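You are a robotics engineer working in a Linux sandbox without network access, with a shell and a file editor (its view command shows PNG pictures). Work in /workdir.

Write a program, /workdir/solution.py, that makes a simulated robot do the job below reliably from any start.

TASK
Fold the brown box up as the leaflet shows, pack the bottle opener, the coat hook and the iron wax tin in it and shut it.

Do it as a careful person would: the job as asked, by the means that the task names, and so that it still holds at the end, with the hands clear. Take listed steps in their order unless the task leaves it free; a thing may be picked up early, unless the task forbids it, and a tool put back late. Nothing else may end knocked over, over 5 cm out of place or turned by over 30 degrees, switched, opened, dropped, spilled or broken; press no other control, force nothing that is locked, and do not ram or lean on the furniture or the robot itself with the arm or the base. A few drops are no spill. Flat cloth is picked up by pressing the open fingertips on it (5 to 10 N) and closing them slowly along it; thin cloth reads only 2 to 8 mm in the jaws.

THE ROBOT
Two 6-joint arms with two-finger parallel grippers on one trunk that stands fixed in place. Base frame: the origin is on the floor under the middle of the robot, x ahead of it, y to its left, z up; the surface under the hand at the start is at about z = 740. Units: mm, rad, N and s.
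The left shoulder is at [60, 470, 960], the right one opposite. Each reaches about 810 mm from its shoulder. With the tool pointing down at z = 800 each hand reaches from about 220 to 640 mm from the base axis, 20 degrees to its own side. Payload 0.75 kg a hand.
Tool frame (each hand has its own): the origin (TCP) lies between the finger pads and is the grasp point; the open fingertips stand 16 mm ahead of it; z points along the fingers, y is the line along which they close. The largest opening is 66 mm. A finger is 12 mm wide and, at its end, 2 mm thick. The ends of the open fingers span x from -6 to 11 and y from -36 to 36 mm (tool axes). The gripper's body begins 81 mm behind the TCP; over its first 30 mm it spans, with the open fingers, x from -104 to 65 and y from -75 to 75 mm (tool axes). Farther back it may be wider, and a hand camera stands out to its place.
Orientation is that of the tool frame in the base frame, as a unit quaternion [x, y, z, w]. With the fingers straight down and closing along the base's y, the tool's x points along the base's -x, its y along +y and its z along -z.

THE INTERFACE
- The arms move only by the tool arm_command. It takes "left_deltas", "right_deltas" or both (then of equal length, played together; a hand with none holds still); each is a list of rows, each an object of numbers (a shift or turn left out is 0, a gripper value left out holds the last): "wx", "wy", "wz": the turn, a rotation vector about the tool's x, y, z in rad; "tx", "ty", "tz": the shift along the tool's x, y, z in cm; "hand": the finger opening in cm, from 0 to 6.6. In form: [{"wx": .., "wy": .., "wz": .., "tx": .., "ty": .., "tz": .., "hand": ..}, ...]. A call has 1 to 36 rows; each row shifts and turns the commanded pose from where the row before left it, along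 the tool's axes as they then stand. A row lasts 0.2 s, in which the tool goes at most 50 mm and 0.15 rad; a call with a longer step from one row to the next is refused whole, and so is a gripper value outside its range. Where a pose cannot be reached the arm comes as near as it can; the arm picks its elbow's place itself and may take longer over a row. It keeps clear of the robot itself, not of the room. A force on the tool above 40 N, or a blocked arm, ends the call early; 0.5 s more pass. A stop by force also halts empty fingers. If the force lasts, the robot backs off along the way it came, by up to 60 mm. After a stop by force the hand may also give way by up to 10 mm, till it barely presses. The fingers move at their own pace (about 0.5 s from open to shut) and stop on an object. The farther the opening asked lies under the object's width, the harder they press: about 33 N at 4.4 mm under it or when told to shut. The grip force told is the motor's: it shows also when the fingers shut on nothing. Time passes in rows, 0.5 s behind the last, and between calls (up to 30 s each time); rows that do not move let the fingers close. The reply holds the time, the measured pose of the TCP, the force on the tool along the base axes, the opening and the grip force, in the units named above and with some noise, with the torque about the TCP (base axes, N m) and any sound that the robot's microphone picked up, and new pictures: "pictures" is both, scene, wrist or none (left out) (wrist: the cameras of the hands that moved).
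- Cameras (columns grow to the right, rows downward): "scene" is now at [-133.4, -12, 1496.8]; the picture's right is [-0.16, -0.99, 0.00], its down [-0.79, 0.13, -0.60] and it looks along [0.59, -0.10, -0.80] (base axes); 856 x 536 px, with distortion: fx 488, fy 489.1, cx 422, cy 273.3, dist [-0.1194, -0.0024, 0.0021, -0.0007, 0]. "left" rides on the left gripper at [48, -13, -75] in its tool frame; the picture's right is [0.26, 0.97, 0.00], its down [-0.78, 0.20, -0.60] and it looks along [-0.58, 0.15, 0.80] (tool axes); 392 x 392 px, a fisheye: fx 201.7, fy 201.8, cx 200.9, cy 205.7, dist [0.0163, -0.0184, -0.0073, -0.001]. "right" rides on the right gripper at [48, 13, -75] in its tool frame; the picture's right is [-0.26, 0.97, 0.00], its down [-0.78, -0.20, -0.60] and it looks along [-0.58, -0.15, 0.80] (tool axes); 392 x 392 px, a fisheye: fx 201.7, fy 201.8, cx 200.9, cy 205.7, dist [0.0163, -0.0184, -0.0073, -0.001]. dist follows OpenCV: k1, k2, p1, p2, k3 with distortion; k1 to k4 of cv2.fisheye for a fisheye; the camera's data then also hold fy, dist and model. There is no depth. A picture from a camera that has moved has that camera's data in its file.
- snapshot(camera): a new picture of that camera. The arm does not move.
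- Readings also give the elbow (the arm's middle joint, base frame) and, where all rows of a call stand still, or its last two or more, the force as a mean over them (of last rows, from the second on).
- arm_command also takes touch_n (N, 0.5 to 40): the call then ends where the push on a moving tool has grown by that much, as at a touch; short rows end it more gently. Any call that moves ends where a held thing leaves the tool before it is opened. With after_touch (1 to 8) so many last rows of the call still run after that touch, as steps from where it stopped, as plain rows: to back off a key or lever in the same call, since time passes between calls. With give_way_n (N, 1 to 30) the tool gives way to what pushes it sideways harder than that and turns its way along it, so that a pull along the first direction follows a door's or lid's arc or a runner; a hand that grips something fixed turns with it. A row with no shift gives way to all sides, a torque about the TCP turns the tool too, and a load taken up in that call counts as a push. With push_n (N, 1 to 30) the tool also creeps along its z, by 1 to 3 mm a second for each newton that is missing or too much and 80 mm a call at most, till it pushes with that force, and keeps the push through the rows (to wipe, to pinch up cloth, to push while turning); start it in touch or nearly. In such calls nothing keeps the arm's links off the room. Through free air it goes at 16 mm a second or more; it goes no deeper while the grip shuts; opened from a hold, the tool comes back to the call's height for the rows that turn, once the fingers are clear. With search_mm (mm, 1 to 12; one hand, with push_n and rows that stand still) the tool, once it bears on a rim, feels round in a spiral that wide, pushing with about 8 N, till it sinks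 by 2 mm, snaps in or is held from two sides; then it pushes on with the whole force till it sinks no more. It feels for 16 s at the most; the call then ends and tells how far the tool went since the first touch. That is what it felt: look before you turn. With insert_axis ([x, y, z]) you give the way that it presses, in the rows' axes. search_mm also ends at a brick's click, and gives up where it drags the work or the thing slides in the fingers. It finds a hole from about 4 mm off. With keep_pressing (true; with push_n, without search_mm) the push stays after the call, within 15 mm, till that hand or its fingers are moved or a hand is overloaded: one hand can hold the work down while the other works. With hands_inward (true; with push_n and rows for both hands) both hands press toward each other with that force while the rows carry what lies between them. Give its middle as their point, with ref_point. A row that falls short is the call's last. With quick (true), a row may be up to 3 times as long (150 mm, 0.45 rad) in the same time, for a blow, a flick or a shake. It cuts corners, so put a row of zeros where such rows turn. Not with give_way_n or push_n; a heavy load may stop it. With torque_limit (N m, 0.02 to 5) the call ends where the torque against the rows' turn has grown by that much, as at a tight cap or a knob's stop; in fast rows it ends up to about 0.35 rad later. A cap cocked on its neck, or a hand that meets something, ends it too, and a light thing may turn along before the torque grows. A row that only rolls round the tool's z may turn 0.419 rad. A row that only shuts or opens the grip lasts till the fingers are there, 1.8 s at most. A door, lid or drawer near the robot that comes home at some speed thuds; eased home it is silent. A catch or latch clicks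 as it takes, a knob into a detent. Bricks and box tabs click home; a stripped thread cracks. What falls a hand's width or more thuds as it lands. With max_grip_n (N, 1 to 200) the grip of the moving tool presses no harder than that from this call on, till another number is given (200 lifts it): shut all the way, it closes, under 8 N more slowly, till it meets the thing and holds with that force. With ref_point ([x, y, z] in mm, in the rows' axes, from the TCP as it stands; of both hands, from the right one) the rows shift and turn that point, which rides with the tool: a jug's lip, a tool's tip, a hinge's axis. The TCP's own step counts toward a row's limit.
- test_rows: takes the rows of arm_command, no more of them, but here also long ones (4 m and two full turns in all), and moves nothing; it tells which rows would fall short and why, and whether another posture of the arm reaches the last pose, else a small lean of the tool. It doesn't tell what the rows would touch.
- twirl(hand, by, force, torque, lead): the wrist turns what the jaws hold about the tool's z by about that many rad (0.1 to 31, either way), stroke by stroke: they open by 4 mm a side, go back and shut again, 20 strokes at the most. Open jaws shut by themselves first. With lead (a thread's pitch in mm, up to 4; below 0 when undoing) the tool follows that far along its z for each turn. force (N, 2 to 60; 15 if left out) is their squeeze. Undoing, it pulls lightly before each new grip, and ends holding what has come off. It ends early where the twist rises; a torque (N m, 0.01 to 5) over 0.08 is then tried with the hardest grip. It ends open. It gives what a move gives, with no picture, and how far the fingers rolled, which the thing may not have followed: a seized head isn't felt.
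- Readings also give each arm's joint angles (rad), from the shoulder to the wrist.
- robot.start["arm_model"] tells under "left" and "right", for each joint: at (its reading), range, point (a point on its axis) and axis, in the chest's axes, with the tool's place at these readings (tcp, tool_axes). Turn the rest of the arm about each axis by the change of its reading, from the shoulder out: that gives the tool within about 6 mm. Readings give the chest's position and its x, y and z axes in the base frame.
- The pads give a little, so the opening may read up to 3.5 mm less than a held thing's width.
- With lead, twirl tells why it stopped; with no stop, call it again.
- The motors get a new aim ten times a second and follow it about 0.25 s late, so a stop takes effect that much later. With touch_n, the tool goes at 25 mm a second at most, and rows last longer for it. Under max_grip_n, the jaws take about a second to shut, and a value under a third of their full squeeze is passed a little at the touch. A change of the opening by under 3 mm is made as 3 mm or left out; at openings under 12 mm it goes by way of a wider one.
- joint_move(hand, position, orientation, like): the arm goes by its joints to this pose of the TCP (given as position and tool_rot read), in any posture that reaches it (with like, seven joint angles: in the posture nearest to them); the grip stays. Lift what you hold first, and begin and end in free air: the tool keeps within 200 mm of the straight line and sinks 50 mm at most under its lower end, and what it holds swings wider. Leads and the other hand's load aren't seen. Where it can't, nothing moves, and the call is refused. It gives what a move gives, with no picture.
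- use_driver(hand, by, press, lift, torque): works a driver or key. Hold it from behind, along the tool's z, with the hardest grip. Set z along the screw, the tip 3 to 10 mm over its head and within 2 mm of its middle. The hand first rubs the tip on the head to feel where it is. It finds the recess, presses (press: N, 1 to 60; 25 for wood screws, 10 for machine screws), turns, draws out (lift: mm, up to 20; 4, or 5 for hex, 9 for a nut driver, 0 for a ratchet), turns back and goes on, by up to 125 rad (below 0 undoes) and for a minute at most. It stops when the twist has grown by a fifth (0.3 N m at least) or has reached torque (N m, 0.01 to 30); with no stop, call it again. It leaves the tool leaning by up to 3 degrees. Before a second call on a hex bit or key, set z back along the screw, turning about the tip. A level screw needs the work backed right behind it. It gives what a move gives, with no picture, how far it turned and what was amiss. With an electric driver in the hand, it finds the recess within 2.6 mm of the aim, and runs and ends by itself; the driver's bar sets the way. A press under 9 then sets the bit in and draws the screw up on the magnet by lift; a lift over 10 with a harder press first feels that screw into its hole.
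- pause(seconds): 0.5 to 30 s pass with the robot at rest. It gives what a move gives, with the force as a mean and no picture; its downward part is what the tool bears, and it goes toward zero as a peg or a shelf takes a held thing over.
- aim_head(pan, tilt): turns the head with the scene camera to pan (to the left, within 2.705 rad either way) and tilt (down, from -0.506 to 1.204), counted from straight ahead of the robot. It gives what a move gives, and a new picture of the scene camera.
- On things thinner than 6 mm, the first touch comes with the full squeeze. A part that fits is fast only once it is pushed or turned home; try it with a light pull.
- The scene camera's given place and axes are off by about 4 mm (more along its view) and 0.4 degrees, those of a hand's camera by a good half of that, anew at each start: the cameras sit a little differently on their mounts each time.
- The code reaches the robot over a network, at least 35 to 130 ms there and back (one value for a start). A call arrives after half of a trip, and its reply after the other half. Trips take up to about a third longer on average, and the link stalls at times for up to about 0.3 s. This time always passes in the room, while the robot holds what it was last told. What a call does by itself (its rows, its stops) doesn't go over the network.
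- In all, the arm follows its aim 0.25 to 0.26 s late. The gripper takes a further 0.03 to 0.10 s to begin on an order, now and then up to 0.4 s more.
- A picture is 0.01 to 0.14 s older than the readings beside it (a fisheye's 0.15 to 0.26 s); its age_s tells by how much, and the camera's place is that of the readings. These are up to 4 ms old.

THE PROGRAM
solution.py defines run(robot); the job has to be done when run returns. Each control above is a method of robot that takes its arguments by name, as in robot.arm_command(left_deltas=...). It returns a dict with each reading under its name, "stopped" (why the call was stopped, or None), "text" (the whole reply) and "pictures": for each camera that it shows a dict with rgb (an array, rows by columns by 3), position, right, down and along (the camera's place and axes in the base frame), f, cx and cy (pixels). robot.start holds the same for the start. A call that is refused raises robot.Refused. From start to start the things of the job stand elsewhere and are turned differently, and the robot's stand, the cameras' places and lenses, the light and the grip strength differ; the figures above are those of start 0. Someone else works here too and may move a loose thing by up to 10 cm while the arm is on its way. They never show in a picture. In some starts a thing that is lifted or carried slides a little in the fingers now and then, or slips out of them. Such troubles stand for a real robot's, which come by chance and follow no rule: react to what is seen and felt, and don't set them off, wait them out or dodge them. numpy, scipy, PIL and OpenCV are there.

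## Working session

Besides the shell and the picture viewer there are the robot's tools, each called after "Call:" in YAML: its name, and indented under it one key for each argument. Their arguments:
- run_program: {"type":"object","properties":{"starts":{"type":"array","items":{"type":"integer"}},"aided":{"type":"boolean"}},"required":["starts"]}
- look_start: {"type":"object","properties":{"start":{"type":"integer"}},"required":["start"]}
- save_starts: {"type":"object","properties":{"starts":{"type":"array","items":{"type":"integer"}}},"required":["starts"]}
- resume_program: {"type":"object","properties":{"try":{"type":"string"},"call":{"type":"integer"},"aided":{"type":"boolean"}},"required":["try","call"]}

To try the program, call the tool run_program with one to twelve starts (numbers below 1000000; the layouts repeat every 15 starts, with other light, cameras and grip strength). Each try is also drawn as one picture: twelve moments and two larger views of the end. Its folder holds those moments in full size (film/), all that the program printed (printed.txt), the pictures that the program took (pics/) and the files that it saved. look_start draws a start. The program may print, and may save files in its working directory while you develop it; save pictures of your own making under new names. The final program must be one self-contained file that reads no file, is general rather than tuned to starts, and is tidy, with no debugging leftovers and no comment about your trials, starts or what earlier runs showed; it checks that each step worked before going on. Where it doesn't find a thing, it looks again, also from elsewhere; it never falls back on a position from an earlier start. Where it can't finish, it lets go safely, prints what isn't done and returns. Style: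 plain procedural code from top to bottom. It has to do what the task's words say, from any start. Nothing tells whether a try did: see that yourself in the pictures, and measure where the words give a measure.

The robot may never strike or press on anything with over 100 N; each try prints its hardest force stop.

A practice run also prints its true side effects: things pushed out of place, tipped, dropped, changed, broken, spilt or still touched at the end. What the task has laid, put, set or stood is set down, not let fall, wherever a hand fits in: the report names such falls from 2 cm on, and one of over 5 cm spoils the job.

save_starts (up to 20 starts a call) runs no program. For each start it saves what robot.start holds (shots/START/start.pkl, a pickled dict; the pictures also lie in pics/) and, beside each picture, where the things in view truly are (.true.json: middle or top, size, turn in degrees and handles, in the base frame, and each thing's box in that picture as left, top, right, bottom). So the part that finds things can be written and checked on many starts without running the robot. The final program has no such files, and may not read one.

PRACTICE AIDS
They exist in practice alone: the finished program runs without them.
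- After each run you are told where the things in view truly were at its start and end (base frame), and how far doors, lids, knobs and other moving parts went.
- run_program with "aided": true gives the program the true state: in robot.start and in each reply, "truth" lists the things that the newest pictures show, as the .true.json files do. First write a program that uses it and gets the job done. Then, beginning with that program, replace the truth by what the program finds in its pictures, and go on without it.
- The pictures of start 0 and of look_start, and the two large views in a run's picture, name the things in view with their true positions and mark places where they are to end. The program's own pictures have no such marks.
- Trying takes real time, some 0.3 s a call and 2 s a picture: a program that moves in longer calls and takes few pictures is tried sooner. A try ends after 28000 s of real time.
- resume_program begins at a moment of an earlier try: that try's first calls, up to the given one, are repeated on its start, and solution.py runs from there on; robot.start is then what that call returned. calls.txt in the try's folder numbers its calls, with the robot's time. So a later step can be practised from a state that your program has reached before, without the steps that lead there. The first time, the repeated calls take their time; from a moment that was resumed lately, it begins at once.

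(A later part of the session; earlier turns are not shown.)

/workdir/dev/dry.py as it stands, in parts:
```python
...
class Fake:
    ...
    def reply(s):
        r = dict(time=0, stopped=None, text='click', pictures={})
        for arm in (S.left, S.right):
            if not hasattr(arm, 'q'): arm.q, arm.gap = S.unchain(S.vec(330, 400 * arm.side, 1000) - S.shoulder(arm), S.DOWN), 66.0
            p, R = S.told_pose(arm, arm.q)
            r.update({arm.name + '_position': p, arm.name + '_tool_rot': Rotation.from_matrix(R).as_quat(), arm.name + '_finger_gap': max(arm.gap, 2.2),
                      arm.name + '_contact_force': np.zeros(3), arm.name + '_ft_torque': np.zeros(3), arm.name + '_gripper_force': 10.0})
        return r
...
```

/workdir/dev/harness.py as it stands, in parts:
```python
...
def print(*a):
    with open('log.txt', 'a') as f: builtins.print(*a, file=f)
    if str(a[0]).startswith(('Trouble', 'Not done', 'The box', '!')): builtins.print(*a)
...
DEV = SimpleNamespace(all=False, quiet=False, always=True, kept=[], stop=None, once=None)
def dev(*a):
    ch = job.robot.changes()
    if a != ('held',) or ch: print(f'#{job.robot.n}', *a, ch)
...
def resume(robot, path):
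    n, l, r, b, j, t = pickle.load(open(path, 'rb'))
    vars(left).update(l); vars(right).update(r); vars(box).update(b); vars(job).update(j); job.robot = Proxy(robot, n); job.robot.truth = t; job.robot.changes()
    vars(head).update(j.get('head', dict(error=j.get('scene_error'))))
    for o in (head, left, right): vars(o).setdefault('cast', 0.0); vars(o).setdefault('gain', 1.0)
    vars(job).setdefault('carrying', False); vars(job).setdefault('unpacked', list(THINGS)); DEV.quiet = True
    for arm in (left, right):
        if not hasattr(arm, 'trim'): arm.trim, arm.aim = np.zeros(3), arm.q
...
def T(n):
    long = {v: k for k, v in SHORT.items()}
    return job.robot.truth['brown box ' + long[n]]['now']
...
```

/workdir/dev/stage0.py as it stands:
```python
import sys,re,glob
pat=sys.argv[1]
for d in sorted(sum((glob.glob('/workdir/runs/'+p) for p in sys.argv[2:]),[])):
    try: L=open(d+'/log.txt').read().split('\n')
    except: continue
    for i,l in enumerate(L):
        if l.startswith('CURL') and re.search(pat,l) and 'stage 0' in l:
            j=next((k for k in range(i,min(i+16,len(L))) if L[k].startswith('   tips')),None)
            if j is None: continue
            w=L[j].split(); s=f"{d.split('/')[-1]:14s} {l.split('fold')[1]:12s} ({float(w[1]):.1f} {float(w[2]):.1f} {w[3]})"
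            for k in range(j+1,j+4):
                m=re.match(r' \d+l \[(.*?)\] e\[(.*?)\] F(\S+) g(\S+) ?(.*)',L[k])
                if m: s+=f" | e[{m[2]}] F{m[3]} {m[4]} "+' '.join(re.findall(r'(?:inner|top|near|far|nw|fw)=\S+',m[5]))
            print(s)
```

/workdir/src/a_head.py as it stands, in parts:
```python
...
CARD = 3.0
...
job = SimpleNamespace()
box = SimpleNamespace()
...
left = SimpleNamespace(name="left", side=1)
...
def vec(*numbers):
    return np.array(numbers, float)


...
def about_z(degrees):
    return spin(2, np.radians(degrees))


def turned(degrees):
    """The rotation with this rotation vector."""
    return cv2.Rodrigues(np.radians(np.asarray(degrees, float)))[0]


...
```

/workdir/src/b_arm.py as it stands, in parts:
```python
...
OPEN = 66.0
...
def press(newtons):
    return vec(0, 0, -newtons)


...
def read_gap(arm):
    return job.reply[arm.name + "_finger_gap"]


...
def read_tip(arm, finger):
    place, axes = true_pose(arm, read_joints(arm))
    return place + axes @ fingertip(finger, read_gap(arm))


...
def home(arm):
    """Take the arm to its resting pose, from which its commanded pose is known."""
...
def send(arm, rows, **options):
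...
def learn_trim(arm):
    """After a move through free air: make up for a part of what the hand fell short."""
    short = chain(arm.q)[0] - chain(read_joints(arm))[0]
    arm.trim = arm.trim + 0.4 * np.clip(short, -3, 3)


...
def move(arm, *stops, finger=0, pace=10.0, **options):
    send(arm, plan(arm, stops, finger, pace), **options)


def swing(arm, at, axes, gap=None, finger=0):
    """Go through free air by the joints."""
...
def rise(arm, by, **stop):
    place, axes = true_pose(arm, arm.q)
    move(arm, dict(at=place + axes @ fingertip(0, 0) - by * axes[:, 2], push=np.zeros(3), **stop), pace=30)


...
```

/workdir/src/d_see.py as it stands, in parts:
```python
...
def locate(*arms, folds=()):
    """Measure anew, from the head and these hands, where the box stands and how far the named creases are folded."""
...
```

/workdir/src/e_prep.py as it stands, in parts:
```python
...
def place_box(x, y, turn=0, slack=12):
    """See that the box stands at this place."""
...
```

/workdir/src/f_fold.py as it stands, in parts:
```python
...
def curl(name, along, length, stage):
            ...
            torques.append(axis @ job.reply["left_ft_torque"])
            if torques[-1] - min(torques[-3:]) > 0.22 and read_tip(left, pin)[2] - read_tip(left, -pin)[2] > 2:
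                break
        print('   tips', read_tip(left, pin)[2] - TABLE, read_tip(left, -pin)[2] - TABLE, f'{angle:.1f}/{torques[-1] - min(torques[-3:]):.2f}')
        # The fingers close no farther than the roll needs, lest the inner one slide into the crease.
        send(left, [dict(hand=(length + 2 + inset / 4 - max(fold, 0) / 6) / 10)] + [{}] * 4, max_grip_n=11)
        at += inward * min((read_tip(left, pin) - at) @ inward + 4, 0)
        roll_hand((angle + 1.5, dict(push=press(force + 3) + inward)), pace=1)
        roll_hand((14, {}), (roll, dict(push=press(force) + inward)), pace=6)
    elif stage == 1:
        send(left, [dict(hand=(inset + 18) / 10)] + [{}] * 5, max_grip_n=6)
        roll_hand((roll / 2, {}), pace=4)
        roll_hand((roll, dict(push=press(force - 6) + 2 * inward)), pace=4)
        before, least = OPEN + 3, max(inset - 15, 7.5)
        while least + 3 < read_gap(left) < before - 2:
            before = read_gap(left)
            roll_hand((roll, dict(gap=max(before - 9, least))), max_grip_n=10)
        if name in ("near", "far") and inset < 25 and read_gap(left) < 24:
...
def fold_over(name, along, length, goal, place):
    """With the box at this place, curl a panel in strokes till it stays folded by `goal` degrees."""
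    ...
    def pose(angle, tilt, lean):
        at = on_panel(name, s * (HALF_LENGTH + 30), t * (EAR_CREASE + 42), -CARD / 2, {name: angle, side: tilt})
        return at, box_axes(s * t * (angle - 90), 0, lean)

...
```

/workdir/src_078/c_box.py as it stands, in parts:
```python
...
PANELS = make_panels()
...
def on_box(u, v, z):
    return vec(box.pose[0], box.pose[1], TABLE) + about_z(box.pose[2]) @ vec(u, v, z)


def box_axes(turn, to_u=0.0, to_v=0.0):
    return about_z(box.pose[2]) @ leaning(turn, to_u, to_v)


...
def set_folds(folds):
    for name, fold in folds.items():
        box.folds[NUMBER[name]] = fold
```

```bash
cd /workdir; for p in 'near wing' 'near inset' 'far inset' 'top'; do echo "== $p"; python3 dev/stage0.py "$p" '083_*' '082_start10[14]*' | cut -c1-180; done
```

```text
== near wing
082_start1013   -0 lean 0   (3.0 -2.4 -5.2/0.00) | e[-2 -0 0] F12 60.6/10 nw=0.8 | e[-4 -0 -0] F25 60.6/9 nw=3.1 | e[-0 -1 -4] F26 48.6/4 nw=74.4
082_start1019   1 lean 0    (5.8 2.6 -3.2/0.24) | e[-5 2 2] F24 48.7/0  | e[-5 1 0] F26 46.8/3  | e[-4 2 -2] F35 42.5/0 
082_start1019   2 lean 0    (3.1 -0.1 -3.6/0.95) | e[-5 2 0] F18 57.4/9  | e[-4 2 0] F27 57.0/10 nw=3.0 | e[-1 2 -3] F27 48.4/6 nw=66.4
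082_start1046   1 lean 0    (2.9 0.0 -2.8/0.48) | e[-3 1 0] F11 55.7/9  | e[-4 1 -0] F27 55.4/9 nw=2.7 | e[-2 0 -3] F30 47.7/6 nw=63.3
082_start1049   2 lean 0    (2.5 -0.6 -3.2/0.65) | e[-2 1 -1] F11 61.7/9  | e[-4 1 -1] F30 61.4/9 nw=3.3 | e[2 1 -7] F22 43.7/0 nw=5.5
082_start1049   6 lean 0    (2.2 -0.8 -3.2/0.61) | e[-3 1 -1] F12 57.4/9  | e[-4 1 -1] F25 56.9/9 nw=8.4 | e[-1 1 -4] F26 46.8/4 nw=72.8
083_start1000   0 lean 0    (2.5 -0.4 -3.2/0.60) | e[-2 2 0] F11 61.7/9  | e[-4 2 -0] F29 61.6/9 nw=2.7 | e[0 2 -5] F27 50.2/9 nw=71.6
083_start1017   -1 lean 0   (2.0 -3.5 -5.2/0.03) | e[-3 1 -1] F10 62.2/9  | e[-4 1 -1] F21 62.0/10 nw=2.9 | e[1 1 -6] F24 49.1/9 nw=76.5
083_start1032   -1 lean 0   (2.2 -3.0 -5.2/0.04) | e[-2 2 -0] F10 61.1/9  | e[-4 2 -1] F24 61.1/10 nw=2.9 | e[-0 2 -5] F25 49.0/8 nw=75.4
083_start1035   1 lean 0    (1.9 -1.1 -3.2/0.80) | e[-2 1 -1] F10 59.4/8  | e[-4 1 -1] F24 59.1/8 nw=2.8 | e[0 1 -5] F25 49.2/9 nw=68.6
083_start1046   0 lean 0    (3.0 0.4 -3.2/0.76) | e[-3 1 0] F13 58.1/9  | e[-4 1 0] F25 57.9/9 nw=2.5 | e[0 1 -5] F27 45.8/0 nw=9.8
083_start1046   8 lean 0    (3.0 0.2 -2.8/0.53) | e[-3 0 0] F15 55.7/8  | e[-4 0 0] F25 55.4/9 nw=12.7 | e[-1 -0 -4] F28 45.3/0 nw=76.0
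083_start1049   1 lean 0    (2.5 -0.7 -3.6/0.77) | e[-6 1 -0] F14 56.9/9  | e[-4 1 -0] F17 55.7/8 nw=2.6 | e[-2 1 -3] F29 47.5/4 nw=65.0
083_start1049   30 lean 0   (2.1 0.9 -1.6/0.00) | e[-3 2 -0] F10 43.0/4 nw=44.8 | e[-3 2 -1] F25 42.0/1 nw=48.1 | e[-2 2 -2] F32 37.9/0 nw=93.0
083_start11     1 lean 0    (2.3 -0.6 -3.2/0.52) | e[-4 1 -0] F11 56.0/10  | e[-4 1 -1] F22 56.0/10 nw=2.0 | e[0 1 -6] F23 43.0/0 nw=2.7
083_start11     2 lean 0    (2.6 -0.3 -2.8/0.76) | e[-1 1 -1] F12 59.5/9  | e[-4 0 -1] F29 59.2/12 nw=5.4 | e[-1 0 -4] F29 48.0/7 nw=72.3
083_start30     2 lean 0    (2.4 -0.7 -3.2/0.88) | e[-4 -0 -0] F14 58.5/9  | e[-4 -0 -1] F24 58.1/9 nw=2.6 | e[-1 0 -5] F29 48.8/8 nw=67.3
== near inset
082_start1013   1 lean 0    (3.5 -2.3 -5.2/0.02) | e[-1 -1 1] F12 61.8/9  | e[-3 -1 0] F27 61.5/11 near=2.4 | e[1 -1 -2] F29 54.6/3 near=62.4
082_start1017   0 lean 0    (2.5 -0.7 -3.2/0.79) | e[-3 0 -0] F13 59.4/9  | e[-4 0 -1] F24 59.2/9 near=1.7 | e[-0 1 -2] F31 53.5/0 near=56.8
082_start1017   28 lean 0   (2.5 0.9 -1.6/0.00) | e[-1 1 -0] F10 51.9/5 near=31.7 | e[-4 2 -1] F26 51.7/4 near=34.1 | e[-2 2 -3] F31 47.2/0 near=80.1
082_start1019   1 lean 0    (3.2 0.0 -3.2/0.59) | e[-1 1 0] F12 61.7/9  | e[-3 1 0] F23 61.4/10 near=2.4 | e[-1 2 -3] F28 53.6/0 near=1.3
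082_start1019   2 lean 0    (3.5 0.2 -3.6/0.99) | e[-5 0 1] F13 56.4/8  | e[-4 0 0] F24 56.4/8 near=3.1 | e[-1 1 -2] F30 52.4/0 near=55.5
082_start1019   29 lean 0   (3.2 2.0 -1.6/0.00) | e[2 1 1] F13 52.1/6 near=36.2 | e[-3 1 -0] F28 50.8/2 near=40.0 | e[-2 2 -2] F32 46.8/0 near=84.5
082_start1046   1 lean 0    (3.2 0.2 -3.2/0.75) | e[-1 1 1] F12 59.5/9  | e[-4 0 0] F26 59.5/9 near=2.0 | e[-1 -0 -2] F30 53.8/1 near=56.2
082_start1046   30 lean 0   (3.2 1.8 -1.6/0.00) | e[-0 0 0] F11 51.4/5 near=32.5 | e[-3 0 0] F27 50.4/2 near=36.0 | e[-2 -0 -2] F31 46.2/0 near=81.3
082_start1049   0 lean 0    (2.9 -0.3 -3.6/0.49) | e[-2 1 0] F11 60.5/9  | e[-4 1 -0] F24 60.2/9 near=2.1 | e[-0 2 -4] F28 49.9/0 near=3.2
082_start1049   3 lean 0    (2.7 -0.6 -3.6/0.81) | e[-4 1 0] F12 58.1/8  | e[-4 1 -0] F27 57.8/9 near=5.0 | e[-1 1 -2] F31 52.8/0 near=59.1
083_start1000   0 lean 0    (2.7 -0.5 -3.6/0.83) | e[-3 0 0] F15 60.5/9  | e[-4 0 -0] F26 60.3/8 near=2.3 | e[-1 1 -3] F29 54.4/2 near=57.5
083_start1000   29 lean 0   (3.0 2.0 -1.6/0.00) | e[-1 1 0] F13 51.5/5 near=34.4 | e[-3 1 -0] F23 50.9/3 near=36.7 | e[-2 2 -2] F31 46.1/0 near=83.3
083_start1017   1 lean 0    (2.6 -2.6 -5.2/0.03) | e[-2 1 -0] F12 61.9/9  | e[-4 1 -0] F24 61.7/9 near=2.1 | e[0 1 -3] F30 54.3/5 near=62.2
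083_start1032   1 lean 0    (2.7 -2.4 -5.2/0.02) | e[-2 1 0] F11 57.7/9  | e[-4 1 -0] F29 57.4/13 near=2.1 | e[-1 2 -3] F30 52.7/0 near=18.3
083_start1032   15 lean 0   (2.7 -2.6 -5.2/0.02) | e[-2 1 0] F13 54.6/9 near=19.1 | e[-4 1 -0] F25 54.2/7 near=21.3 | e[-2 2 -3] F31 48.7/0 near=74.2
083_start1035   1 lean 0    (2.3 -0.7 -3.6/0.60) | e[-5 1 -0] F12 56.8/8  | e[-4 1 -1] F24 56.8/8 near=1.8 | e[-1 1 -3] F30 52.1/0 near=54.2
083_start1035   21 lean 0   (2.1 0.9 -1.6/0.00) | e[-1 1 -0] F9 52.8/5  | e[-4 2 -1] F23 52.5/4 near=30.1 | e[-2 2 -3] F31 47.5/0 near=77.9
083_start1046   0 lean 0    (3.7 0.7 -3.2/0.99) | e[-2 1 1] F14 58.1/10  | e[-4 0 1] F28 57.9/9 near=1.7 | e[-1 0 -2] F32 53.1/0 near=55.5
083_start1046   25 lean 0   (3.5 1.8 -1.6/0.00) | e[0 1 1] F13 51.8/5 near=32.0 | e[-4 0 1] F26 51.0/4 near=35.0 | e[-2 0 -2] F33 46.6/0 near=81.1
083_start1049   0 lean 0    (3.0 -0.2 -3.2/0.57) | e[-2 1 0] F12 62.2/9  | e[-3 2 0] F25 61.9/10 near=2.4 | e[-0 2 -3] F29 53.0/0 near=4.2
083_start1049   4 lean 0    (3.0 -0.4 -3.6/0.74) | e[-3 0 0] F11 56.4/9  | e[-4 0 0] F24 56.2/8 near=6.3 | e[-2 0 -2] F31 51.8/0 near=58.8
083_start11     1 lean 0    (2.9 -0.3 -3.2/0.60) | e[-2 2 0] F10 58.0/7  | e[-3 2 0] F25 57.8/7 near=2.3 | e[-1 2 -2] F29 53.0/0 near=55.1
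083_start11     26 lean 0   (2.7 1.1 -1.6/0.00) | e[0 0 -0] F11 53.5/7 near=29.3 | e[-4 1 -0] F24 52.5/4 near=32.9 | e[-2 0 -3] F29 46.0/0 near=82.0
083_start30     1 lean 0    (2.6 -0.5 -3.6/0.39) | e[-5 1 0] F10 55.9/8  | e[-4 1 -0] F23 55.9/7 near=2.0 | e[-0 2 -2] F30 52.2/0 near=53.0
083_start30     21 lean 0   (2.6 0.9 -1.6/0.00) | e[-0 0 -0] F12 52.2/7 near=28.4 | e[-4 0 -0] F25 52.2/5 near=30.5 | e[-1 1 -3] F30 47.0/0 near=78.6
== far inset
082_start1013   0 lean 0    (3.3 0.6 -3.2/0.59) | e[0 -1 1] F24 60.9/11  | e[2 -1 1] F15 60.9/10 far=2.8 | e[-5 1 -3] F28 50.1/0 far=12.5
082_start1013   12 lean 0   (3.3 0.5 -3.2/1.07) | e[1 -1 1] F25 59.1/11  | e[4 -1 1] F17 58.8/10 far=15.6 | e[-3 1 -2] F29 50.7/0 far=71.7
082_start1019   1 lean 0    (3.2 0.4 -3.2/1.22) | e[-0 -3 1] F25 63.2/10  | e[1 -3 1] F18 63.2/9 far=2.7 | e[-5 0 -4] F28 52.7/0 far=1.6
082_start1019   1 lean 0    (2.9 0.3 -2.8/1.07) | e[-1 -3 0] F25 62.9/10  | e[1 -4 1] F16 62.9/9 far=4.2 | e[-3 -1 -3] F20 53.6/0 far=56.5
082_start1019   29 lean 0   (2.9 1.6 -1.6/0.00) | e[-4 -1 0] F28 55.5/10 far=34.0 | e[-1 -1 0] F18 51.5/4 far=42.7 | e[-2 1 -1] F28 48.0/0 far=86.0
082_start1046   -0 lean 0   (2.7 -0.2 -3.2/1.02) | e[2 -2 0] F24 62.1/9  | e[3 -2 0] F15 61.9/9 far=3.0 | e[-3 2 -4] F28 50.9/0 
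082_start1046   3 lean 0    (2.6 -0.2 -3.2/0.42) | e[2 -1 -0] F25 61.8/9  | e[4 -1 0] F17 61.8/10 far=5.7 | e[-1 1 -3] F23 52.5/0 far=58.2
082_start1046   27 lean 0   (2.6 1.2 -1.6/0.00) | e[-3 -1 -0] F28 57.6/8  | e[-1 -1 0] F19 51.8/6 far=42.9 | e[0 2 -1] F29 47.8/0 far=86.4
082_start1049   0 lean 0    (3.0 0.4 -2.8/0.65) | e[1 -3 0] F24 62.4/9  | e[2 -3 1] F16 62.4/9 far=3.0 | e[-5 0 -4] F26 50.4/0 far=2.0
082_start1049   2 lean 0    (2.8 0.3 -2.8/0.30) | e[0 -2 0] F25 62.2/9  | e[2 -2 1] F14 61.9/9 far=5.2 | e[-3 1 -4] F26 49.9/0 near=87.2 far=23.6
082_start1049   22 lean 0   (2.7 1.7 -1.6/0.00) | e[-3 -2 -0] F26 60.0/9  | e[-0 -2 0] F18 59.5/9 far=25.0 | e[-3 -0 -3] F25 48.7/0 far=80.6
083_start1000   0 lean 0    (3.0 0.4 -2.8/0.72) | e[0 -2 0] F25 62.3/9  | e[2 -2 0] F18 62.1/9 far=2.8 | e[-4 0 -4] F30 50.6/0 far=4.6
083_start1000   5 lean 0    (2.7 0.0 -2.8/1.05) | e[1 -1 0] F25 61.4/9  | e[2 -1 0] F17 61.4/9 far=7.6 | e[-1 -0 -2] F26 52.7/0 far=60.7
083_start1000   27 lean 0   (2.6 1.1 -1.6/0.00) | e[-4 -3 -1] F28 53.5/9 far=34.7 | e[1 -3 0] F15 51.1/2 far=41.2 | e[-2 -1 -0] F31 48.1/0 far=83.1
083_start1017   -0 lean 0   (2.0 -0.9 -3.2/1.03) | e[2 -0 -0] F24 61.7/10  | e[4 -0 -0] F15 61.6/10 far=2.6 | e[-3 2 -3] F28 53.2/0 far=10.5
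083_start1017   10 lean 0   (2.2 -0.5 -2.8/0.47) | e[0 -0 -1] F23 60.8/9  | e[2 -0 -0] F16 60.5/10 far=13.6 | e[-2 0 -4] F24 51.0/0 far=65.8
083_start1032   -0 lean 0   (2.3 -0.3 -3.2/0.67) | e[1 0 -0] F24 63.2/10  | e[2 0 -0] F17 62.9/9 far=2.4 | e[-5 2 -5] F26 51.1/0 far=4.2
083_start1032   4 lean 0    (2.2 -0.4 -3.2/0.36) | e[2 -0 -1] F24 62.3/9  | e[3 -0 0] F16 62.0/10 far=6.8 | e[-2 1 -3] F22 52.4/0 far=58.1
083_start1032   24 lean 0   (2.2 1.2 -1.6/0.00) | e[-4 -0 -1] F26 54.6/10 far=32.8 | e[0 -0 -0] F17 51.1/3 far=40.7 | e[-1 2 -1] F30 48.4/0 far=83.2
083_start1035   -0 lean 0   (2.2 -0.7 -3.6/1.30) | e[4 -2 -0] F23 59.4/9  | e[4 -2 -0] F16 59.1/9 far=2.4 | e[-2 1 -4] F29 51.2/0 far=6.2
083_start1035   6 lean 0    (2.1 -0.7 -3.2/1.31) | e[3 -1 -1] F23 61.7/8  | e[4 -1 -1] F15 61.7/8 far=8.4 | e[-1 0 -4] F24 52.5/0 far=63.1
083_start1035   26 lean 0   (2.1 1.0 -1.6/0.00) | e[-3 -1 -1] F27 53.5/9 far=35.5 | e[2 -1 -1] F14 50.8/2 far=42.4 | e[-1 1 -1] F30 47.5/0 far=84.9
083_start1046   -0 lean 0   (2.6 -0.3 -3.6/0.82) | e[1 -2 0] F24 62.6/9  | e[3 -2 0] F16 62.6/9 far=2.4 | e[-3 1 -4] F21 50.9/0 far=1.3
083_start1046   2 lean 0    (2.6 -0.4 -3.2/1.03) | e[3 -1 -0] F22 62.1/9  | e[4 -1 0] F16 61.9/10 far=4.1 | e[-1 1 -3] F22 53.4/0 far=56.2
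083_start1046   25 lean 0   (2.6 1.5 -1.6/0.00) | e[-2 -1 -0] F25 55.4/9  | e[1 -1 -0] F17 51.5/4 far=38.7 | e[0 2 -1] F29 48.0/0 far=82.4
083_start1049   1 lean 0    (3.4 0.7 -3.2/1.28) | e[2 -3 1] F25 62.6/9  | e[3 -3 1] F17 62.6/9 far=2.8 | e[-2 -0 -4] F23 50.9/0 far=0.1
083_start1049   0 lean 0    (3.1 0.7 -2.8/0.52) | e[1 -2 1] F25 61.0/9  | e[3 -2 1] F17 60.7/8 far=3.3 | e[-2 1 -2] F28 54.0/0 far=2.2
083_start1049   2 lean 0    (3.5 0.8 -2.8/0.87) | e[1 -2 1] F25 62.4/10  | e[2 -2 1] F16 62.2/9 far=5.5 | e[-1 0 -3] F23 53.3/1 far=58.0
083_start1049   26 lean 0   (3.2 2.1 -1.6/0.00) | e[-4 -2 0] F28 56.2/9 far=32.9 | e[-2 -2 1] F19 51.4/3 far=43.5 | e[-2 0 -1] F27 47.5/0 far=86.5
083_start11     0 lean 0    (2.3 -0.4 -3.2/0.68) | e[2 -1 -0] F24 61.5/10  | e[4 -0 0] F15 61.5/9 far=2.7 | e[-0 2 -3] F25 52.2/0 far=0.2
083_start11     0 lean 0    (2.3 -0.3 -2.8/0.28) | e[0 -1 -0] F23 63.2/10  | e[1 -1 -0] F17 63.0/10 far=2.4 | e[-2 1 -4] F26 50.0/0 far=0.2
083_start11     0 lean 0    (2.3 -0.6 -3.6/1.06) | e[3 -1 0] F23 61.5/11  | e[4 -1 -0] F16 61.5/11 far=2.3 | e[-2 1 -3] F25 50.5/0 far=3.5
083_start11     4 lean 0    (2.4 -0.3 -3.2/0.94) | e[3 0 -0] F22 60.5/10  | e[4 0 -0] F16 60.5/10 far=6.0 | e[-1 3 -4] F22 48.5/0 near=84.5 far=23.7
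083_start11     21 lean 0   (2.1 1.1 -1.6/0.00) | e[-2 -1 -1] F24 58.0/11  | e[2 -1 -0] F16 57.5/9 far=25.8 | e[-2 0 -3] F27 48.2/0 far=78.6
083_start30     -0 lean 0   (2.2 -0.4 -2.8/0.27) | e[0 -3 -1] F26 61.8/9  | e[2 -3 -0] F17 61.4/10 far=3.1 | e[-4 -0 -3] F31 53.3/0 far=10.5
083_start30     10 lean 0   (2.2 -0.3 -2.8/0.42) | e[1 -2 -1] F23 60.7/10  | e[3 -2 -0] F17 60.3/9 far=13.4 | e[-2 -1 -4] F27 50.7/0 far=67.3
== top
082_start1013   -0 lean 0   (4.1 1.5 -2.8/0.50) | e[2 -0 1] F26 61.8/10  | e[2 -2 2] F18 61.8/9 inner=1.5 top=2.1 | e[-2 5 -1] F17 55.5/0 inner=-1.4 top=5.7
082_start1013   3 lean 0    (4.2 1.7 -3.2/0.41) | e[2 -0 1] F25 62.4/11  | e[2 -2 2] F16 62.4/11 inner=-0.4 top=7.1 | e[-3 3 -1] F20 56.7/0 inner=14.3 far=89.5 top=32.9
082_start1019   1 lean 0    (3.0 0.5 -2.8/0.32) | e[3 1 0] F24 62.3/9 top=0.8 | e[3 -0 1] F17 62.3/10 inner=1.5 top=2.1 | e[-1 4 -1] F16 57.4/2 inner=15.0 top=28.3
082_start1019   10 lean 0   (3.2 0.4 -3.2/1.13) | e[2 -1 1] F24 60.5/9  | e[2 -4 1] F15 60.5/9 inner=0.2 top=12.3 | e[-3 4 -1] F16 55.2/2 inner=13.4 top=39.4
082_start1046   0 lean 0    (3.4 0.9 -3.2/0.60) | e[2 -2 1] F24 61.1/9 near=89.7 | e[2 -4 1] F15 61.0/9 inner=1.6 top=2.3 | e[-2 3 -0] F15 57.0/2 inner=14.7 top=28.4
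082_start1046   10 lean 0   (3.4 1.0 -3.2/0.72) | e[3 -0 1] F25 61.4/10  | e[2 -3 1] F17 61.1/9 inner=0.3 top=12.6 | e[-3 4 -1] F18 54.7/0 inner=13.0 far=92.0 top=38.6
082_start1049   2 lean 0    (3.8 1.2 -2.8/1.06) | e[2 -0 1] F24 61.4/9  | e[2 -2 1] F17 61.2/9 inner=1.6 top=2.4 | e[-2 3 -1] F18 57.1/3 inner=14.8 top=27.8
082_start1049   10 lean 0   (3.5 1.1 -3.2/0.40) | e[4 -0 1] F23 61.0/9  | e[3 -2 2] F15 60.7/9 inner=0.1 top=11.8 | e[-3 4 -1] F17 54.5/0 inner=13.1 far=90.9 top=37.1
083_start1000   0 lean 0    (2.9 0.3 -3.2/0.58) | e[1 -2 0] F24 61.7/9  | e[1 -4 1] F15 61.6/9 inner=1.7 top=2.4 | e[-3 3 -1] F16 57.2/2 inner=14.8 top=29.2
083_start1000   11 lean 0   (2.7 0.4 -2.4/0.27) | e[0 3 -0] F26 64.1/9  | e[0 2 0] F18 64.1/9 inner=0.1 top=12.8 | e[-2 4 -3] F16 54.7/1 inner=13.5 far=87.0 top=41.6
083_start1017   -1 lean 0   (3.2 0.8 -2.8/0.38) | e[0 -0 1] F23 62.2/10  | e[-0 -2 1] F16 61.9/9 inner=1.6 top=2.2 | e[-3 3 -0] F16 57.5/3 inner=14.9 top=29.4
083_start1032   -0 lean 0   (2.8 0.3 -2.8/0.58) | e[1 -2 0] F25 60.8/10  | e[1 -4 1] F16 60.8/10 inner=1.4 top=2.1 | e[-3 2 -1] F17 57.4/2 inner=14.7 top=27.4
083_start1032   7 lean 0    (2.7 0.4 -2.8/0.32) | e[3 -0 0] F25 60.5/9  | e[3 -3 0] F15 60.5/9 inner=-0.2 top=8.0 | e[-1 3 -1] F15 56.1/2 inner=14.2 top=33.2
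083_start1035   -0 lean 0   (2.7 0.2 -3.2/1.08) | e[1 -3 0] F23 61.1/9  | e[1 -3 0] F16 61.1/8 inner=1.3 top=2.0 | e[-2 2 -1] F16 57.1/2 inner=14.8 top=28.7
083_start1035   6 lean 0    (2.8 0.4 -3.2/0.88) | e[1 -2 0] F24 61.4/9  | e[1 -4 1] F16 61.4/8 inner=-0.1 top=9.0 | e[-2 3 -2] F15 56.4/3 inner=14.1 top=35.1
083_start1046   0 lean 0    (3.5 1.1 -3.6/0.58) | e[1 -3 2] F23 59.4/9  | e[1 -4 1] F17 59.2/9 top=1.8 | e[-3 2 -0] F16 54.7/0 inner=-1.5 top=3.7
083_start1046   3 lean 0    (3.4 0.9 -3.2/1.13) | e[1 -2 1] F24 60.6/10  | e[1 -4 1] F16 60.5/8 inner=-0.3 top=5.2 | e[-2 1 -0] F17 56.6/2 inner=14.5 top=29.8
083_start1046   11 lean 0   (3.7 1.2 -3.2/0.88) | e[1 -2 1] F24 58.6/13  | e[1 -4 1] F16 57.9/11 inner=0.7 top=14.0 | e[-2 3 -0] F17 52.6/0 inner=-0.8 top=12.8
083_start1049   1 lean 0    (4.0 1.5 -2.8/1.04) | e[2 -1 2] F24 62.4/9  | e[2 -2 2] F17 62.2/9 inner=1.5 top=2.1 | e[-2 3 -0] F17 57.6/2 inner=14.9 top=28.7
083_start1049   10 lean 0   (4.2 1.8 -2.8/0.63) | e[3 -0 2] F25 61.2/9  | e[3 -3 2] F18 61.0/9 inner=0.3 top=12.7 | e[-3 4 -1] F18 54.2/0 inner=12.9 far=91.0 top=38.2
083_start11     -0 lean 0   (3.2 0.6 -2.8/1.18) | e[1 -1 0] F25 63.0/11  | e[1 -2 0] F18 62.8/11 inner=1.1 top=1.8 | e[-2 3 -2] F16 54.8/0 inner=-1.5 top=5.3
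083_start11     4 lean 0    (3.3 0.7 -2.8/1.06) | e[2 -1 1] F25 62.0/11  | e[1 -3 1] F18 62.0/10 inner=-0.4 top=6.7 | e[-2 2 -1] F18 57.8/3 inner=14.5 top=32.6
083_start30     0 lean 0    (2.6 -0.0 -2.8/1.02) | e[1 -1 -0] F24 61.0/10  | e[2 -3 0] F14 60.7/10 inner=1.6 top=2.3 | e[-3 4 -1] F16 57.0/3 inner=14.9 top=28.8
083_start30     11 lean 0   (2.8 0.2 -3.2/0.74) | e[2 -1 0] F24 60.3/9  | e[2 -4 1] F16 60.3/9 inner=0.2 top=12.7 | e[-4 4 -2] F21 53.6/0 inner=12.4 far=92.0 top=36.5
```

```bash
cd /workdir; grep MARK runs/083_start1046/log.txt | cut -c1-100; cat dev/mk.sh; cat > dev/x.py <<'E'
def run(robot):
    resume(robot, '/workdir/runs/083_start1046/mark_7.pkl'); job.reply = robot.start; job.robot.n = 521
    home(left); home(right)
    set_folds({'near wing': 90}); box.pose[:] = 366, 57, 0.6
    locate()
    name, along, length = 'far wing', 212, 39.8
    def attempt(grip, steps, inset=22, force=22, pull=4, inw=1):
        locate(); place_box(367, 55, slack=6)
        print('TRY', grip, steps, inset, force, pull, inw)
        _, crease, (du, dv), _ = PANELS[name]
        pin, turn = -1, -90
        at = on_box(crease[0] - inset, along, CARD)
        inward, axis = about_z(box.pose[2]) @ vec(-du, -dv, 0), about_z(box.pose[2]) @ vec(dv, -du, 0)
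        rolled = lambda angle: turned(axis * angle) @ box_axes(turn)
        def roll_hand(*stops, **options):
            left.gap = read_gap(left)
            move(left, *(dict(at=at, axes=rolled(angle), **stop) for angle, stop in stops), finger=pin, **options)
        def tell():
            B = about_z(box.pose[2]).T; o = on_box(0, 0, 0)
            a, b = B @ (read_tip(left, pin) - o), B @ (read_tip(left, -pin) - o); f = T('fw')
            print('      pin', a, 'outer', b, 'roll %.1f' % np.degrees(np.arctan2(b[2] - a[2], b[0] - a[0])), 'edge z %.1f' % (40 * np.sin(np.radians(f))), 'F', np.array(job.reply['left_contact_force']))
        swing(left, at + vec(0, 0, 85) - 5 * inward, rolled(5), OPEN, pin)
        move(left, dict(at=at + vec(0, 0, 8) - 5 * inward, axes=rolled(-1)), finger=pin, pace=20)
        learn_trim(left)
        move(left, dict(at=at + vec(0, 0, 4)), finger=pin, pace=4)
        DEV.quiet, DEV.all = False, True
        move(left, dict(at=at), dict(push=press(20)), finger=pin, pace=4)
        torques = []
        for angle in np.arange(-1.6, -5.5, -0.4):
            move(left, dict(at=at, axes=rolled(angle)), finger=pin)
            torques.append(axis @ job.reply["left_ft_torque"])
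            if torques[-1] - min(torques[-3:]) > 0.22 and read_tip(left, pin)[2] - read_tip(left, -pin)[2] > 2:
                break
        tell()
        send(left, [dict(hand=(length + 2 + inset / 4) / 10)] + [{}] * 4, max_grip_n=grip); tell()
        at += inward * min((read_tip(left, pin) - at) @ inward + pull, 0)
        roll_hand((angle + 1.5, dict(push=press(force + 3) + inw * inward)), pace=1); tell()
        for a in steps:
            roll_hand((a, {}), pace=6); tell()
            if T('fw') < 1: break
        DEV.quiet, DEV.all = True, False
        left.gap = read_gap(left)
        move(left, dict(at=at, push=press(7)), dict(gap=OPEN), dict(axes=rolled(1), push=press(4)),
             dict(at=at + vec(0, 0, 8), push=press(0)), finger=pin, pace=7, max_grip_n=15)
        rise(left, 80); dev('after')
    attempt(11, [0, 1.5, 3, 4.5, 6, 8, 10, 12])
    if T('fw') < 2: attempt(18, [0, 1.5, 3, 4.5, 6, 8, 10, 12])
E
sh dev/mk.sh
```

```text
MARK 1 call=6 t=6 
MARK 2 call=45 t=54 
MARK 3 call=84 t=103 
MARK 4 call=249 t=411 
MARK 5 call=304 t=567 box=367,121,1/1/0 nbe=93.4 nfe=87.0 near=87.3 fbe=93.2 ffe=86.9 far=88.0
MARK 6 call=403 t=724 
MARK 7 call=446 t=800 box=364,104,0/0/0 front=89.5 inner=97.8 nbe=93.1 nfe=89.6 near=88.8 fbe=92.9 f
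MARK 8 call=784 t=1364 
MARK 9 call=815 t=1421 
MARK 10 call=838 t=1476 box=360,88,0/0/0 back=40.4 front=89.5 inner=97.5 nbe=92.7 nfe=89.6 nw=89.6 n
MARK 11 call=938 t=1621 
MARK 12 call=978 t=1691 box=341,41,0/0/0 back=87.5 front=89.5 inner=97.3 nbe=89.4 nfe=89.6 nw=89.5 n
cd /workdir && cat src/[a-y]_*.py dev/harness.py ${1:-dev/x.py} > solution.py && python3 -m py_compile solution.py
```

Call:
resume_program:
  try: "083_start1046"
  call: 521
  aided: true

```text
start 1046: the program ran to its end; ended at 966 s after 28 calls; force stops 0; side effects: none; picture: runs/084_start1046/film.png
truly, at the start (base frame, mm): brown box middle [424.0, 92.0, 741.0], turned -15.0 degrees; bottle opener middle [414.0, -218.0, 748.0], turned 165.0 degrees; brown box inside top [424.0, 93.0, 743.0], turned -15.0 degrees; coat hook middle [531.0, -126.0, 749.0], turned 5.0 degrees; iron wax tin middle [593.0, -215.0, 749.0], turned 67.0 degrees; brown box left side middle [312.0, 123.0, 741.0], turned to 0.0 degrees (shut 90.0, open 0.0); brown box left front ear middle [284.0, 24.0, 741.0], turned to -0.0 degrees (shut 90.0, open 0.0); brown box front wall middle [397.0, -6.0, 741.0], turned to -0.0 degrees (shut 90.0, open 0.0); brown box left back ear middle [339.0, 220.0, 741.0], turned to 0.0 degrees (shut 90.0, open 0.0); brown box wall top middle [389.0, -33.0, 741.0], turned to -0.0 degrees (shut 90.0, open 0.0); brown box back wall middle [451.0, 189.0, 741.0], turned to -0.0 degrees (shut 90.0, open 0.0); brown box inner wall middle [382.0, -59.0, 741.0], turned to 0.0 degrees (shut 90.0, open 0.0); brown box right side middle [536.0, 61.0, 741.0], turned to 0.0 degrees (shut 90.0, open 0.0); brown box right front ear middle [508.0, -38.0, 741.0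], turned to -0.0 degrees (shut 90.0, open 0.0); brown box left lid wing middle [375.0, 313.0, 741.0], turned to 0.0 degrees (shut 90.0, open 0.0); brown box right back ear middle [562.0, 158.0, 741.0], turned to 0.0 degrees (shut 90.0, open 0.0)
truly, at the end (base frame, mm): brown box middle [364.0, 58.0, 742.0], turned 2.0 degrees; bottle opener middle [414.0, -218.0, 748.0], turned 165.0 degrees; brown box inside top [364.0, 59.0, 743.0], turned 2.0 degrees; coat hook middle [531.0, -126.0, 749.0], turned 5.0 degrees; iron wax tin middle [593.0, -215.0, 749.0], turned 67.0 degrees; brown box right lid wing middle [463.0, 261.0, 743.0], turned to 5.9 degrees (shut 90.0, open 0.0); brown box lid middle [358.0, 255.0, 741.0], turned to 0.1 degrees (shut 90.0, open 0.0); brown box right back ear middle [426.0, 131.0, 767.0], turned to 92.8 degrees (shut 90.0, open 0.0); brown box lid flap middle [355.0, 346.0, 742.0], turned to 0.4 degrees (shut 90.0, open 0.0); brown box back wall middle [361.0, 159.0, 742.0], turned to -0.2 degrees (shut 90.0, open 0.0); brown box left lid wing middle [271.0, 255.0, 760.0], turned to 90.8 degrees (shut 90.0, open 0.0); brown box right side middle [456.0, 60.0, 766.0], turned to 88.8 degrees (shut 90.0, open 0.0); brown box left back ear middle [297.0, 127.0, 767.0], turned to 92.9 degrees (shut 90.0, open 0.0); leaflet middle [744.0, 300.0, 873.0], turned -100.0 degrees; brown box left side middle [272.0, 55.0, 766.0], turned to 88.8 degrees (shut 90.0, open 0.0); brown box wall top middle [366.0, -16.0, 791.0], turned to 81.3 degrees (shut 90.0, open 0.0)
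truly, parts that move: brown box left side turns from 90 (shut) to 0 (open) degrees: 0 at the start, 0 to 146.1 on the way, 88.8 at the end; brown box left front ear turns from 90 (shut) to 0 (open) degrees: -0 at the start, -22.9 to 148.2 on the way, 89.6 at the end; brown box front wall turns from 90 (shut) to 0 (open) degrees: -0 at the start, -1.5 to 90.5 on the way, 89.5 at the end; brown box left back ear turns from 90 (shut) to 0 (open) degrees: 0 at the start, -23.3 to 157.7 on the way, 92.9 at the end; brown box wall top turns from 90 (shut) to 0 (open) degrees: -0 at the start, -0.2 to 98.3 on the way, 81.3 at the end; brown box back wall turns from 90 (shut) to 0 (open) degrees: -0 at the start, -0.7 to 0.3 on the way, -0.2 at the end; brown box inner wall turns from 90 (shut) to 0 (open) degrees: 0 at the start, -1.5 to 108.2 on the way, 97.8 at the end; brown box right side turns from 90 (shut) to 0 (open) degrees: 0 at the start, 0 to 146.7 on the way, 88.8 at the end
```

```bash
cd /workdir; cat runs/084_start1046/log.txt | cut -c1-200
```

```text
#525 seen 374 0.012 0.95 [365.   56.6   0.2] box=363,59,1/0/0 nw=90.9
#527 seen 375 0.012 0.94 [365.3  56.6   0.3] 
TRY 11 [0, 1.5, 3, 4.5, 6, 8, 10, 12] 22 22 4 1
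 531l [98 212 2] e[0 -1 -1] F26 g65.9/0 
 532l [98 212 2] e[1 -1 -0] F25 g65.9/0 
 533l [98 212 2] e[0 -1 -0] F25 g65.9/0 
 534l [98 212 2] e[0 -1 -0] F25 g65.9/0 
 535l [98 212 1] e[0 -1 -0] F24 g65.9/0 
 536l [98 212 1] e[1 -1 -0] F25 g65.9/0 
 537l [98 212 1] e[1 -1 -0] F23 g65.3/0 box=364,59,1/0/0
      pin [ 66.5 211.2   2.4] outer [131.7 210.1  -0.7] roll -2.7 edge z 0.4 F [-12.4   3.4  23.4]
 538l [98 212 1] e[3 -1 0] F22 g61.4/9 box=365,60,1/0/0 fw=0.8
      pin [ 70.1 211.2   2.5] outer [131.4 210.1  -0.4] roll -2.7 edge z 0.6 F [-7.4  1.9 22.3]
 539l [97 212 2] e[4 -1 0] F16 g61.1/8 fw=3.5
      pin [ 70.2 211.4   2.5] outer [131.3 210.4   1.6] roll -0.9 edge z 2.4 F [ 5.7 -2.7 15.8]
 540l [97 212 3] e[4 -1 0] F16 g61.0/10 fw=6.7
      pin [ 70.  211.2   2.6] outer [131.  210.2   3.9] roll 1.2 edge z 4.7 F [ 5.8 -1.5 16.4]
 541l [97 212 4] e[4 -1 0] F14 g61.0/9 fw=8.7
      pin [ 69.8 211.4   2.5] outer [130.7 210.4   5.3] roll 2.7 edge z 6.1 F [ 8.  -2.  14.2]
 542l [97 212 5] e[4 -1 0] F14 g60.8/9 fw=10.8
      pin [ 69.9 211.4   2.5] outer [130.5 210.6   6.7] roll 4.0 edge z 7.5 F [ 8.4 -2.2 14.3]
 543l [96 212 5] e[3 -1 -0] F13 g60.6/9 box=365,59,1/0/0 fw=12.5
      pin [ 69.6 211.5   2.6] outer [130.  210.9   8.1] roll 5.2 edge z 8.7 F [10.1 -2.3 13.3]
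 544l [96 212 6] e[3 -0 -0] F13 g60.5/10 box=365,59,1/1/0 fw=14.7
      pin [ 69.2 211.8   2.5] outer [129.3 211.4   9.6] roll 6.7 edge z 10.2 F [ 9.2 -2.7 13.3]
 545l [96 212 7] e[2 -0 0] F14 g60.2/10 box=366,59,1/1/0 fw=17.7
      pin [ 68.2 211.9   2.7] outer [127.7 211.9  11.7] roll 8.6 edge z 12.2 F [ 9.1 -1.1 13.6]
 546l [96 212 8] e[2 -0 -0] F12 g60.0/8 fw=19.7
      pin [ 68.2 211.9   2.7] outer [127.3 212.   13. ] roll 9.8 edge z 13.5 F [ 8.5 -3.1 12.3]
 547l [95 212 9] e[1 0 -0] F14 g59.7/9 fw=22.7
      pin [ 67.4 212.    2.9] outer [125.8 212.4  15.3] roll 12.0 edge z 15.4 F [10.7 -1.3 14.4]
#549 after box=364,58,1/2/0 fw=5.9
```

```bash
cd /workdir; python3 - <<'E'
import re
p='src/f_fold.py'; s=open(p).read()
s=s.replace("""        roll_hand((14, {}), (roll, dict(push=press(force) + inward)), pace=6)
""","""        roll_hand((18, {}), pace=1.8)
        roll_hand((roll, dict(push=press(force) + inward)), pace=6)
""")
open(p,'w').write(s)
E
cat > dev/x.py <<'E'
def run(robot):
    resume(robot, '/workdir/runs/083_start1046/mark_7.pkl'); job.reply = robot.start; job.robot.n = 521
    home(left); home(right)
    set_folds({'near wing': 90}); box.pose[:] = 366, 57, 0.6
    locate()
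    fold_over("far wing", 212, 39.8, 89, (367, 55))
E
sh dev/mk.sh
```

```text
(no output)
```

Call:
resume_program:
  try: "083_start1046"
  call: 521
  aided: true

```text
start 1046: the program ran to its end; ended at 1041 s after 61 calls; force stops 0; side effects: none; picture: runs/085_start1046/film.png
truly, at the start (base frame, mm): brown box middle [424.0, 92.0, 741.0], turned -15.0 degrees; bottle opener middle [414.0, -218.0, 748.0], turned 165.0 degrees; brown box inside top [424.0, 93.0, 743.0], turned -15.0 degrees; coat hook middle [531.0, -126.0, 749.0], turned 5.0 degrees; iron wax tin middle [593.0, -215.0, 749.0], turned 67.0 degrees; brown box left side middle [312.0, 123.0, 741.0], turned to 0.0 degrees (shut 90.0, open 0.0); brown box left front ear middle [284.0, 24.0, 741.0], turned to -0.0 degrees (shut 90.0, open 0.0); brown box front wall middle [397.0, -6.0, 741.0], turned to -0.0 degrees (shut 90.0, open 0.0); brown box left back ear middle [339.0, 220.0, 741.0], turned to 0.0 degrees (shut 90.0, open 0.0); brown box wall top middle [389.0, -33.0, 741.0], turned to -0.0 degrees (shut 90.0, open 0.0); brown box back wall middle [451.0, 189.0, 741.0], turned to -0.0 degrees (shut 90.0, open 0.0); brown box inner wall middle [382.0, -59.0, 741.0], turned to 0.0 degrees (shut 90.0, open 0.0); brown box right side middle [536.0, 61.0, 741.0], turned to 0.0 degrees (shut 90.0, open 0.0); brown box right front ear middle [508.0, -38.0, 741.0], turned to -0.0 degrees (shut 90.0, open 0.0); brown box left lid wing middle [375.0, 313.0, 741.0], turned to 0.0 degrees (shut 90.0, open 0.0); brown box right back ear middle [562.0, 158.0, 741.0], turned to 0.0 degrees (shut 90.0, open 0.0)
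truly, at the end (base frame, mm): brown box middle [352.0, 64.0, 742.0], turned 1.0 degrees; bottle opener middle [414.0, -218.0, 748.0], turned 165.0 degrees; brown box inside top [352.0, 66.0, 743.0], turned 1.0 degrees; coat hook middle [531.0, -126.0, 749.0], turned 5.0 degrees; iron wax tin middle [593.0, -215.0, 749.0], turned 67.0 degrees; brown box right lid wing middle [435.0, 266.0, 760.0], turned to 91.3 degrees (shut 90.0, open 0.0); brown box lid middle [348.0, 262.0, 741.0], turned to 0.0 degrees (shut 90.0, open 0.0); brown box lid flap middle [346.0, 353.0, 742.0], turned to 0.4 degrees (shut 90.0, open 0.0); brown box right back ear middle [415.0, 138.0, 767.0], turned to 92.7 degrees (shut 90.0, open 0.0); brown box back wall middle [350.0, 166.0, 742.0], turned to -0.0 degrees (shut 90.0, open 0.0); brown box left lid wing middle [261.0, 263.0, 760.0], turned to 90.7 degrees (shut 90.0, open 0.0); brown box left back ear middle [286.0, 135.0, 767.0], turned to 92.9 degrees (shut 90.0, open 0.0); brown box right side middle [444.0, 66.0, 766.0], turned to 88.8 degrees (shut 90.0, open 0.0); brown box left side middle [260.0, 62.0, 766.0], turned to 88.8 degrees (shut 90.0, open 0.0); brown box wall top middle [354.0, -9.0, 791.0], turned to 81.4 degrees (shut 90.0, open 0.0); brown box inner wall middle [354.0, -5.0, 767.0], turned to 97.7 degrees (shut 90.0, open 0.0)
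truly, parts that move: brown box left side turns from 90 (shut) to 0 (open) degrees: 0 at the start, 0 to 88.8 on the way, 88.8 at the end; brown box left front ear turns from 90 (shut) to 0 (open) degrees: -0 at the start, -0 to -0 on the way, -0 at the end; brown box front wall turns from 90 (shut) to 0 (open) degrees: -0 at the start, -0 to 89.5 on the way, 89.5 at the end; brown box left back ear turns from 90 (shut) to 0 (open) degrees: 0 at the start, 0 to 93 on the way, 92.9 at the end; brown box wall top turns from 90 (shut) to 0 (open) degrees: -0 at the start, -0 to 81.4 on the way, 81.4 at the end; brown box back wall turns from 90 (shut) to 0 (open) degrees: -0 at the start, -0.2 to -0 on the way, -0 at the end; brown box inner wall turns from 90 (shut) to 0 (open) degrees: 0 at the start, 0 to 97.8 on the way, 97.7 at the end; brown box right side turns from 90 (shut) to 0 (open) degrees: 0 at the start, 0 to 88.8 on the way, 88.8 at the end
```

```bash
cd /workdir; cat runs/085_start1046/log.txt | cut -c1-200
```

```text
#525 seen 373 0.013 0.95 [365.2  56.6   0.3] box=363,59,1/0/0 nw=90.9
#528 seen 510 0.013 0.94 [365.1  56.6   0.2] far wing:1.1 
CURL far wing inset 22 stage 0 fold 1 lean 0
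 532l [98 212 2] e[-0 1 -1] F27 g65.9/0 
 533l [98 212 2] e[0 0 -1] F25 g65.9/0 
 534l [98 212 2] e[0 0 -1] F26 g65.9/0 
 535l [98 212 2] e[0 0 -1] F27 g65.9/0 
 536l [98 212 1] e[0 0 -1] F25 g65.9/0 
 537l [98 212 1] e[0 0 -0] F25 g65.9/0 
   tips 2.0860090599389878 -0.6813967407927066 -3.2/0.47
 538l [98 212 1] e[2 -0 -0] F24 g62.1/9 box=365,59,1/0/0
 539l [96 212 2] e[3 0 0] F15 g61.9/10 fw=4.1
 540l [94 212 13] e[-1 2 -0] F14 g59.2/9 box=367,58,1/2/0 fw=30.1
 541l [85 212 25] e[-4 2 -5] F27 g44.2/0 fw=9.3
#547 seen 479 0.012 0.93 [364.2  59.2   0.5] far wing:11.6 box=362,61,1/0/0
CURL far wing inset 22 stage 0 fold 12 lean 0
 551l [98 216 2] e[1 1 -1] F26 g65.9/0 
 552l [98 216 2] e[1 1 -0] F24 g65.9/0 
 553l [98 216 2] e[1 1 -0] F24 g65.9/0 
 554l [98 216 2] e[1 0 -0] F24 g65.9/0 
 555l [98 216 1] e[1 0 -0] F25 g65.9/0 
 556l [98 216 1] e[1 0 -0] F26 g65.9/0 
   tips 2.348907146609349 -0.4289902956697915 -3.2/0.43
 557l [98 216 1] e[2 0 -0] F26 g61.6/9 box=364,61,1/0/0
 558l [96 216 2] e[4 0 -0] F17 g61.4/8 fw=12.3
 559l [95 216 12] e[0 1 -1] F11 g54.7/6 box=366,60,1/2/0 fw=39.8
 560l [84 216 23] e[-0 1 -3] F21 g44.6/0 box=365,59,1/3/0 fw=70.9
#566 seen 505 0.010 0.95 [355.6  62.1   0.9] far wing:30.9 box=353,64,1/1/0 fw=38.9
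CURL far wing inset 22 stage 1 fold 31 lean 0
 570l [98 208 2] e[0 0 -1] F24 g65.9/0 
 571l [98 208 2] e[-7 -0 -1] F31 g50.2/6 fw=42.2
 572l [88 208 12] e[-4 1 -2] F15 g40.0/0 fw=80.6
 573l [80 208 17] e[-1 1 0] F27 g38.6/0 fw=97.6
 574l [76 208 13] e[0 1 -0] F27 g27.0/0 fw=113.8
 575l [72 208 9] e[1 0 0] F21 g16.3/0 fw=131.2
 576l [68 208 6] e[2 0 2] F26 g8.8/13 fw=153.3
#582 seen 462 0.014 0.94 [354.6  62.4   1.2] far wing:91.8 box=352,64,1/1/0 fw=91.3
```

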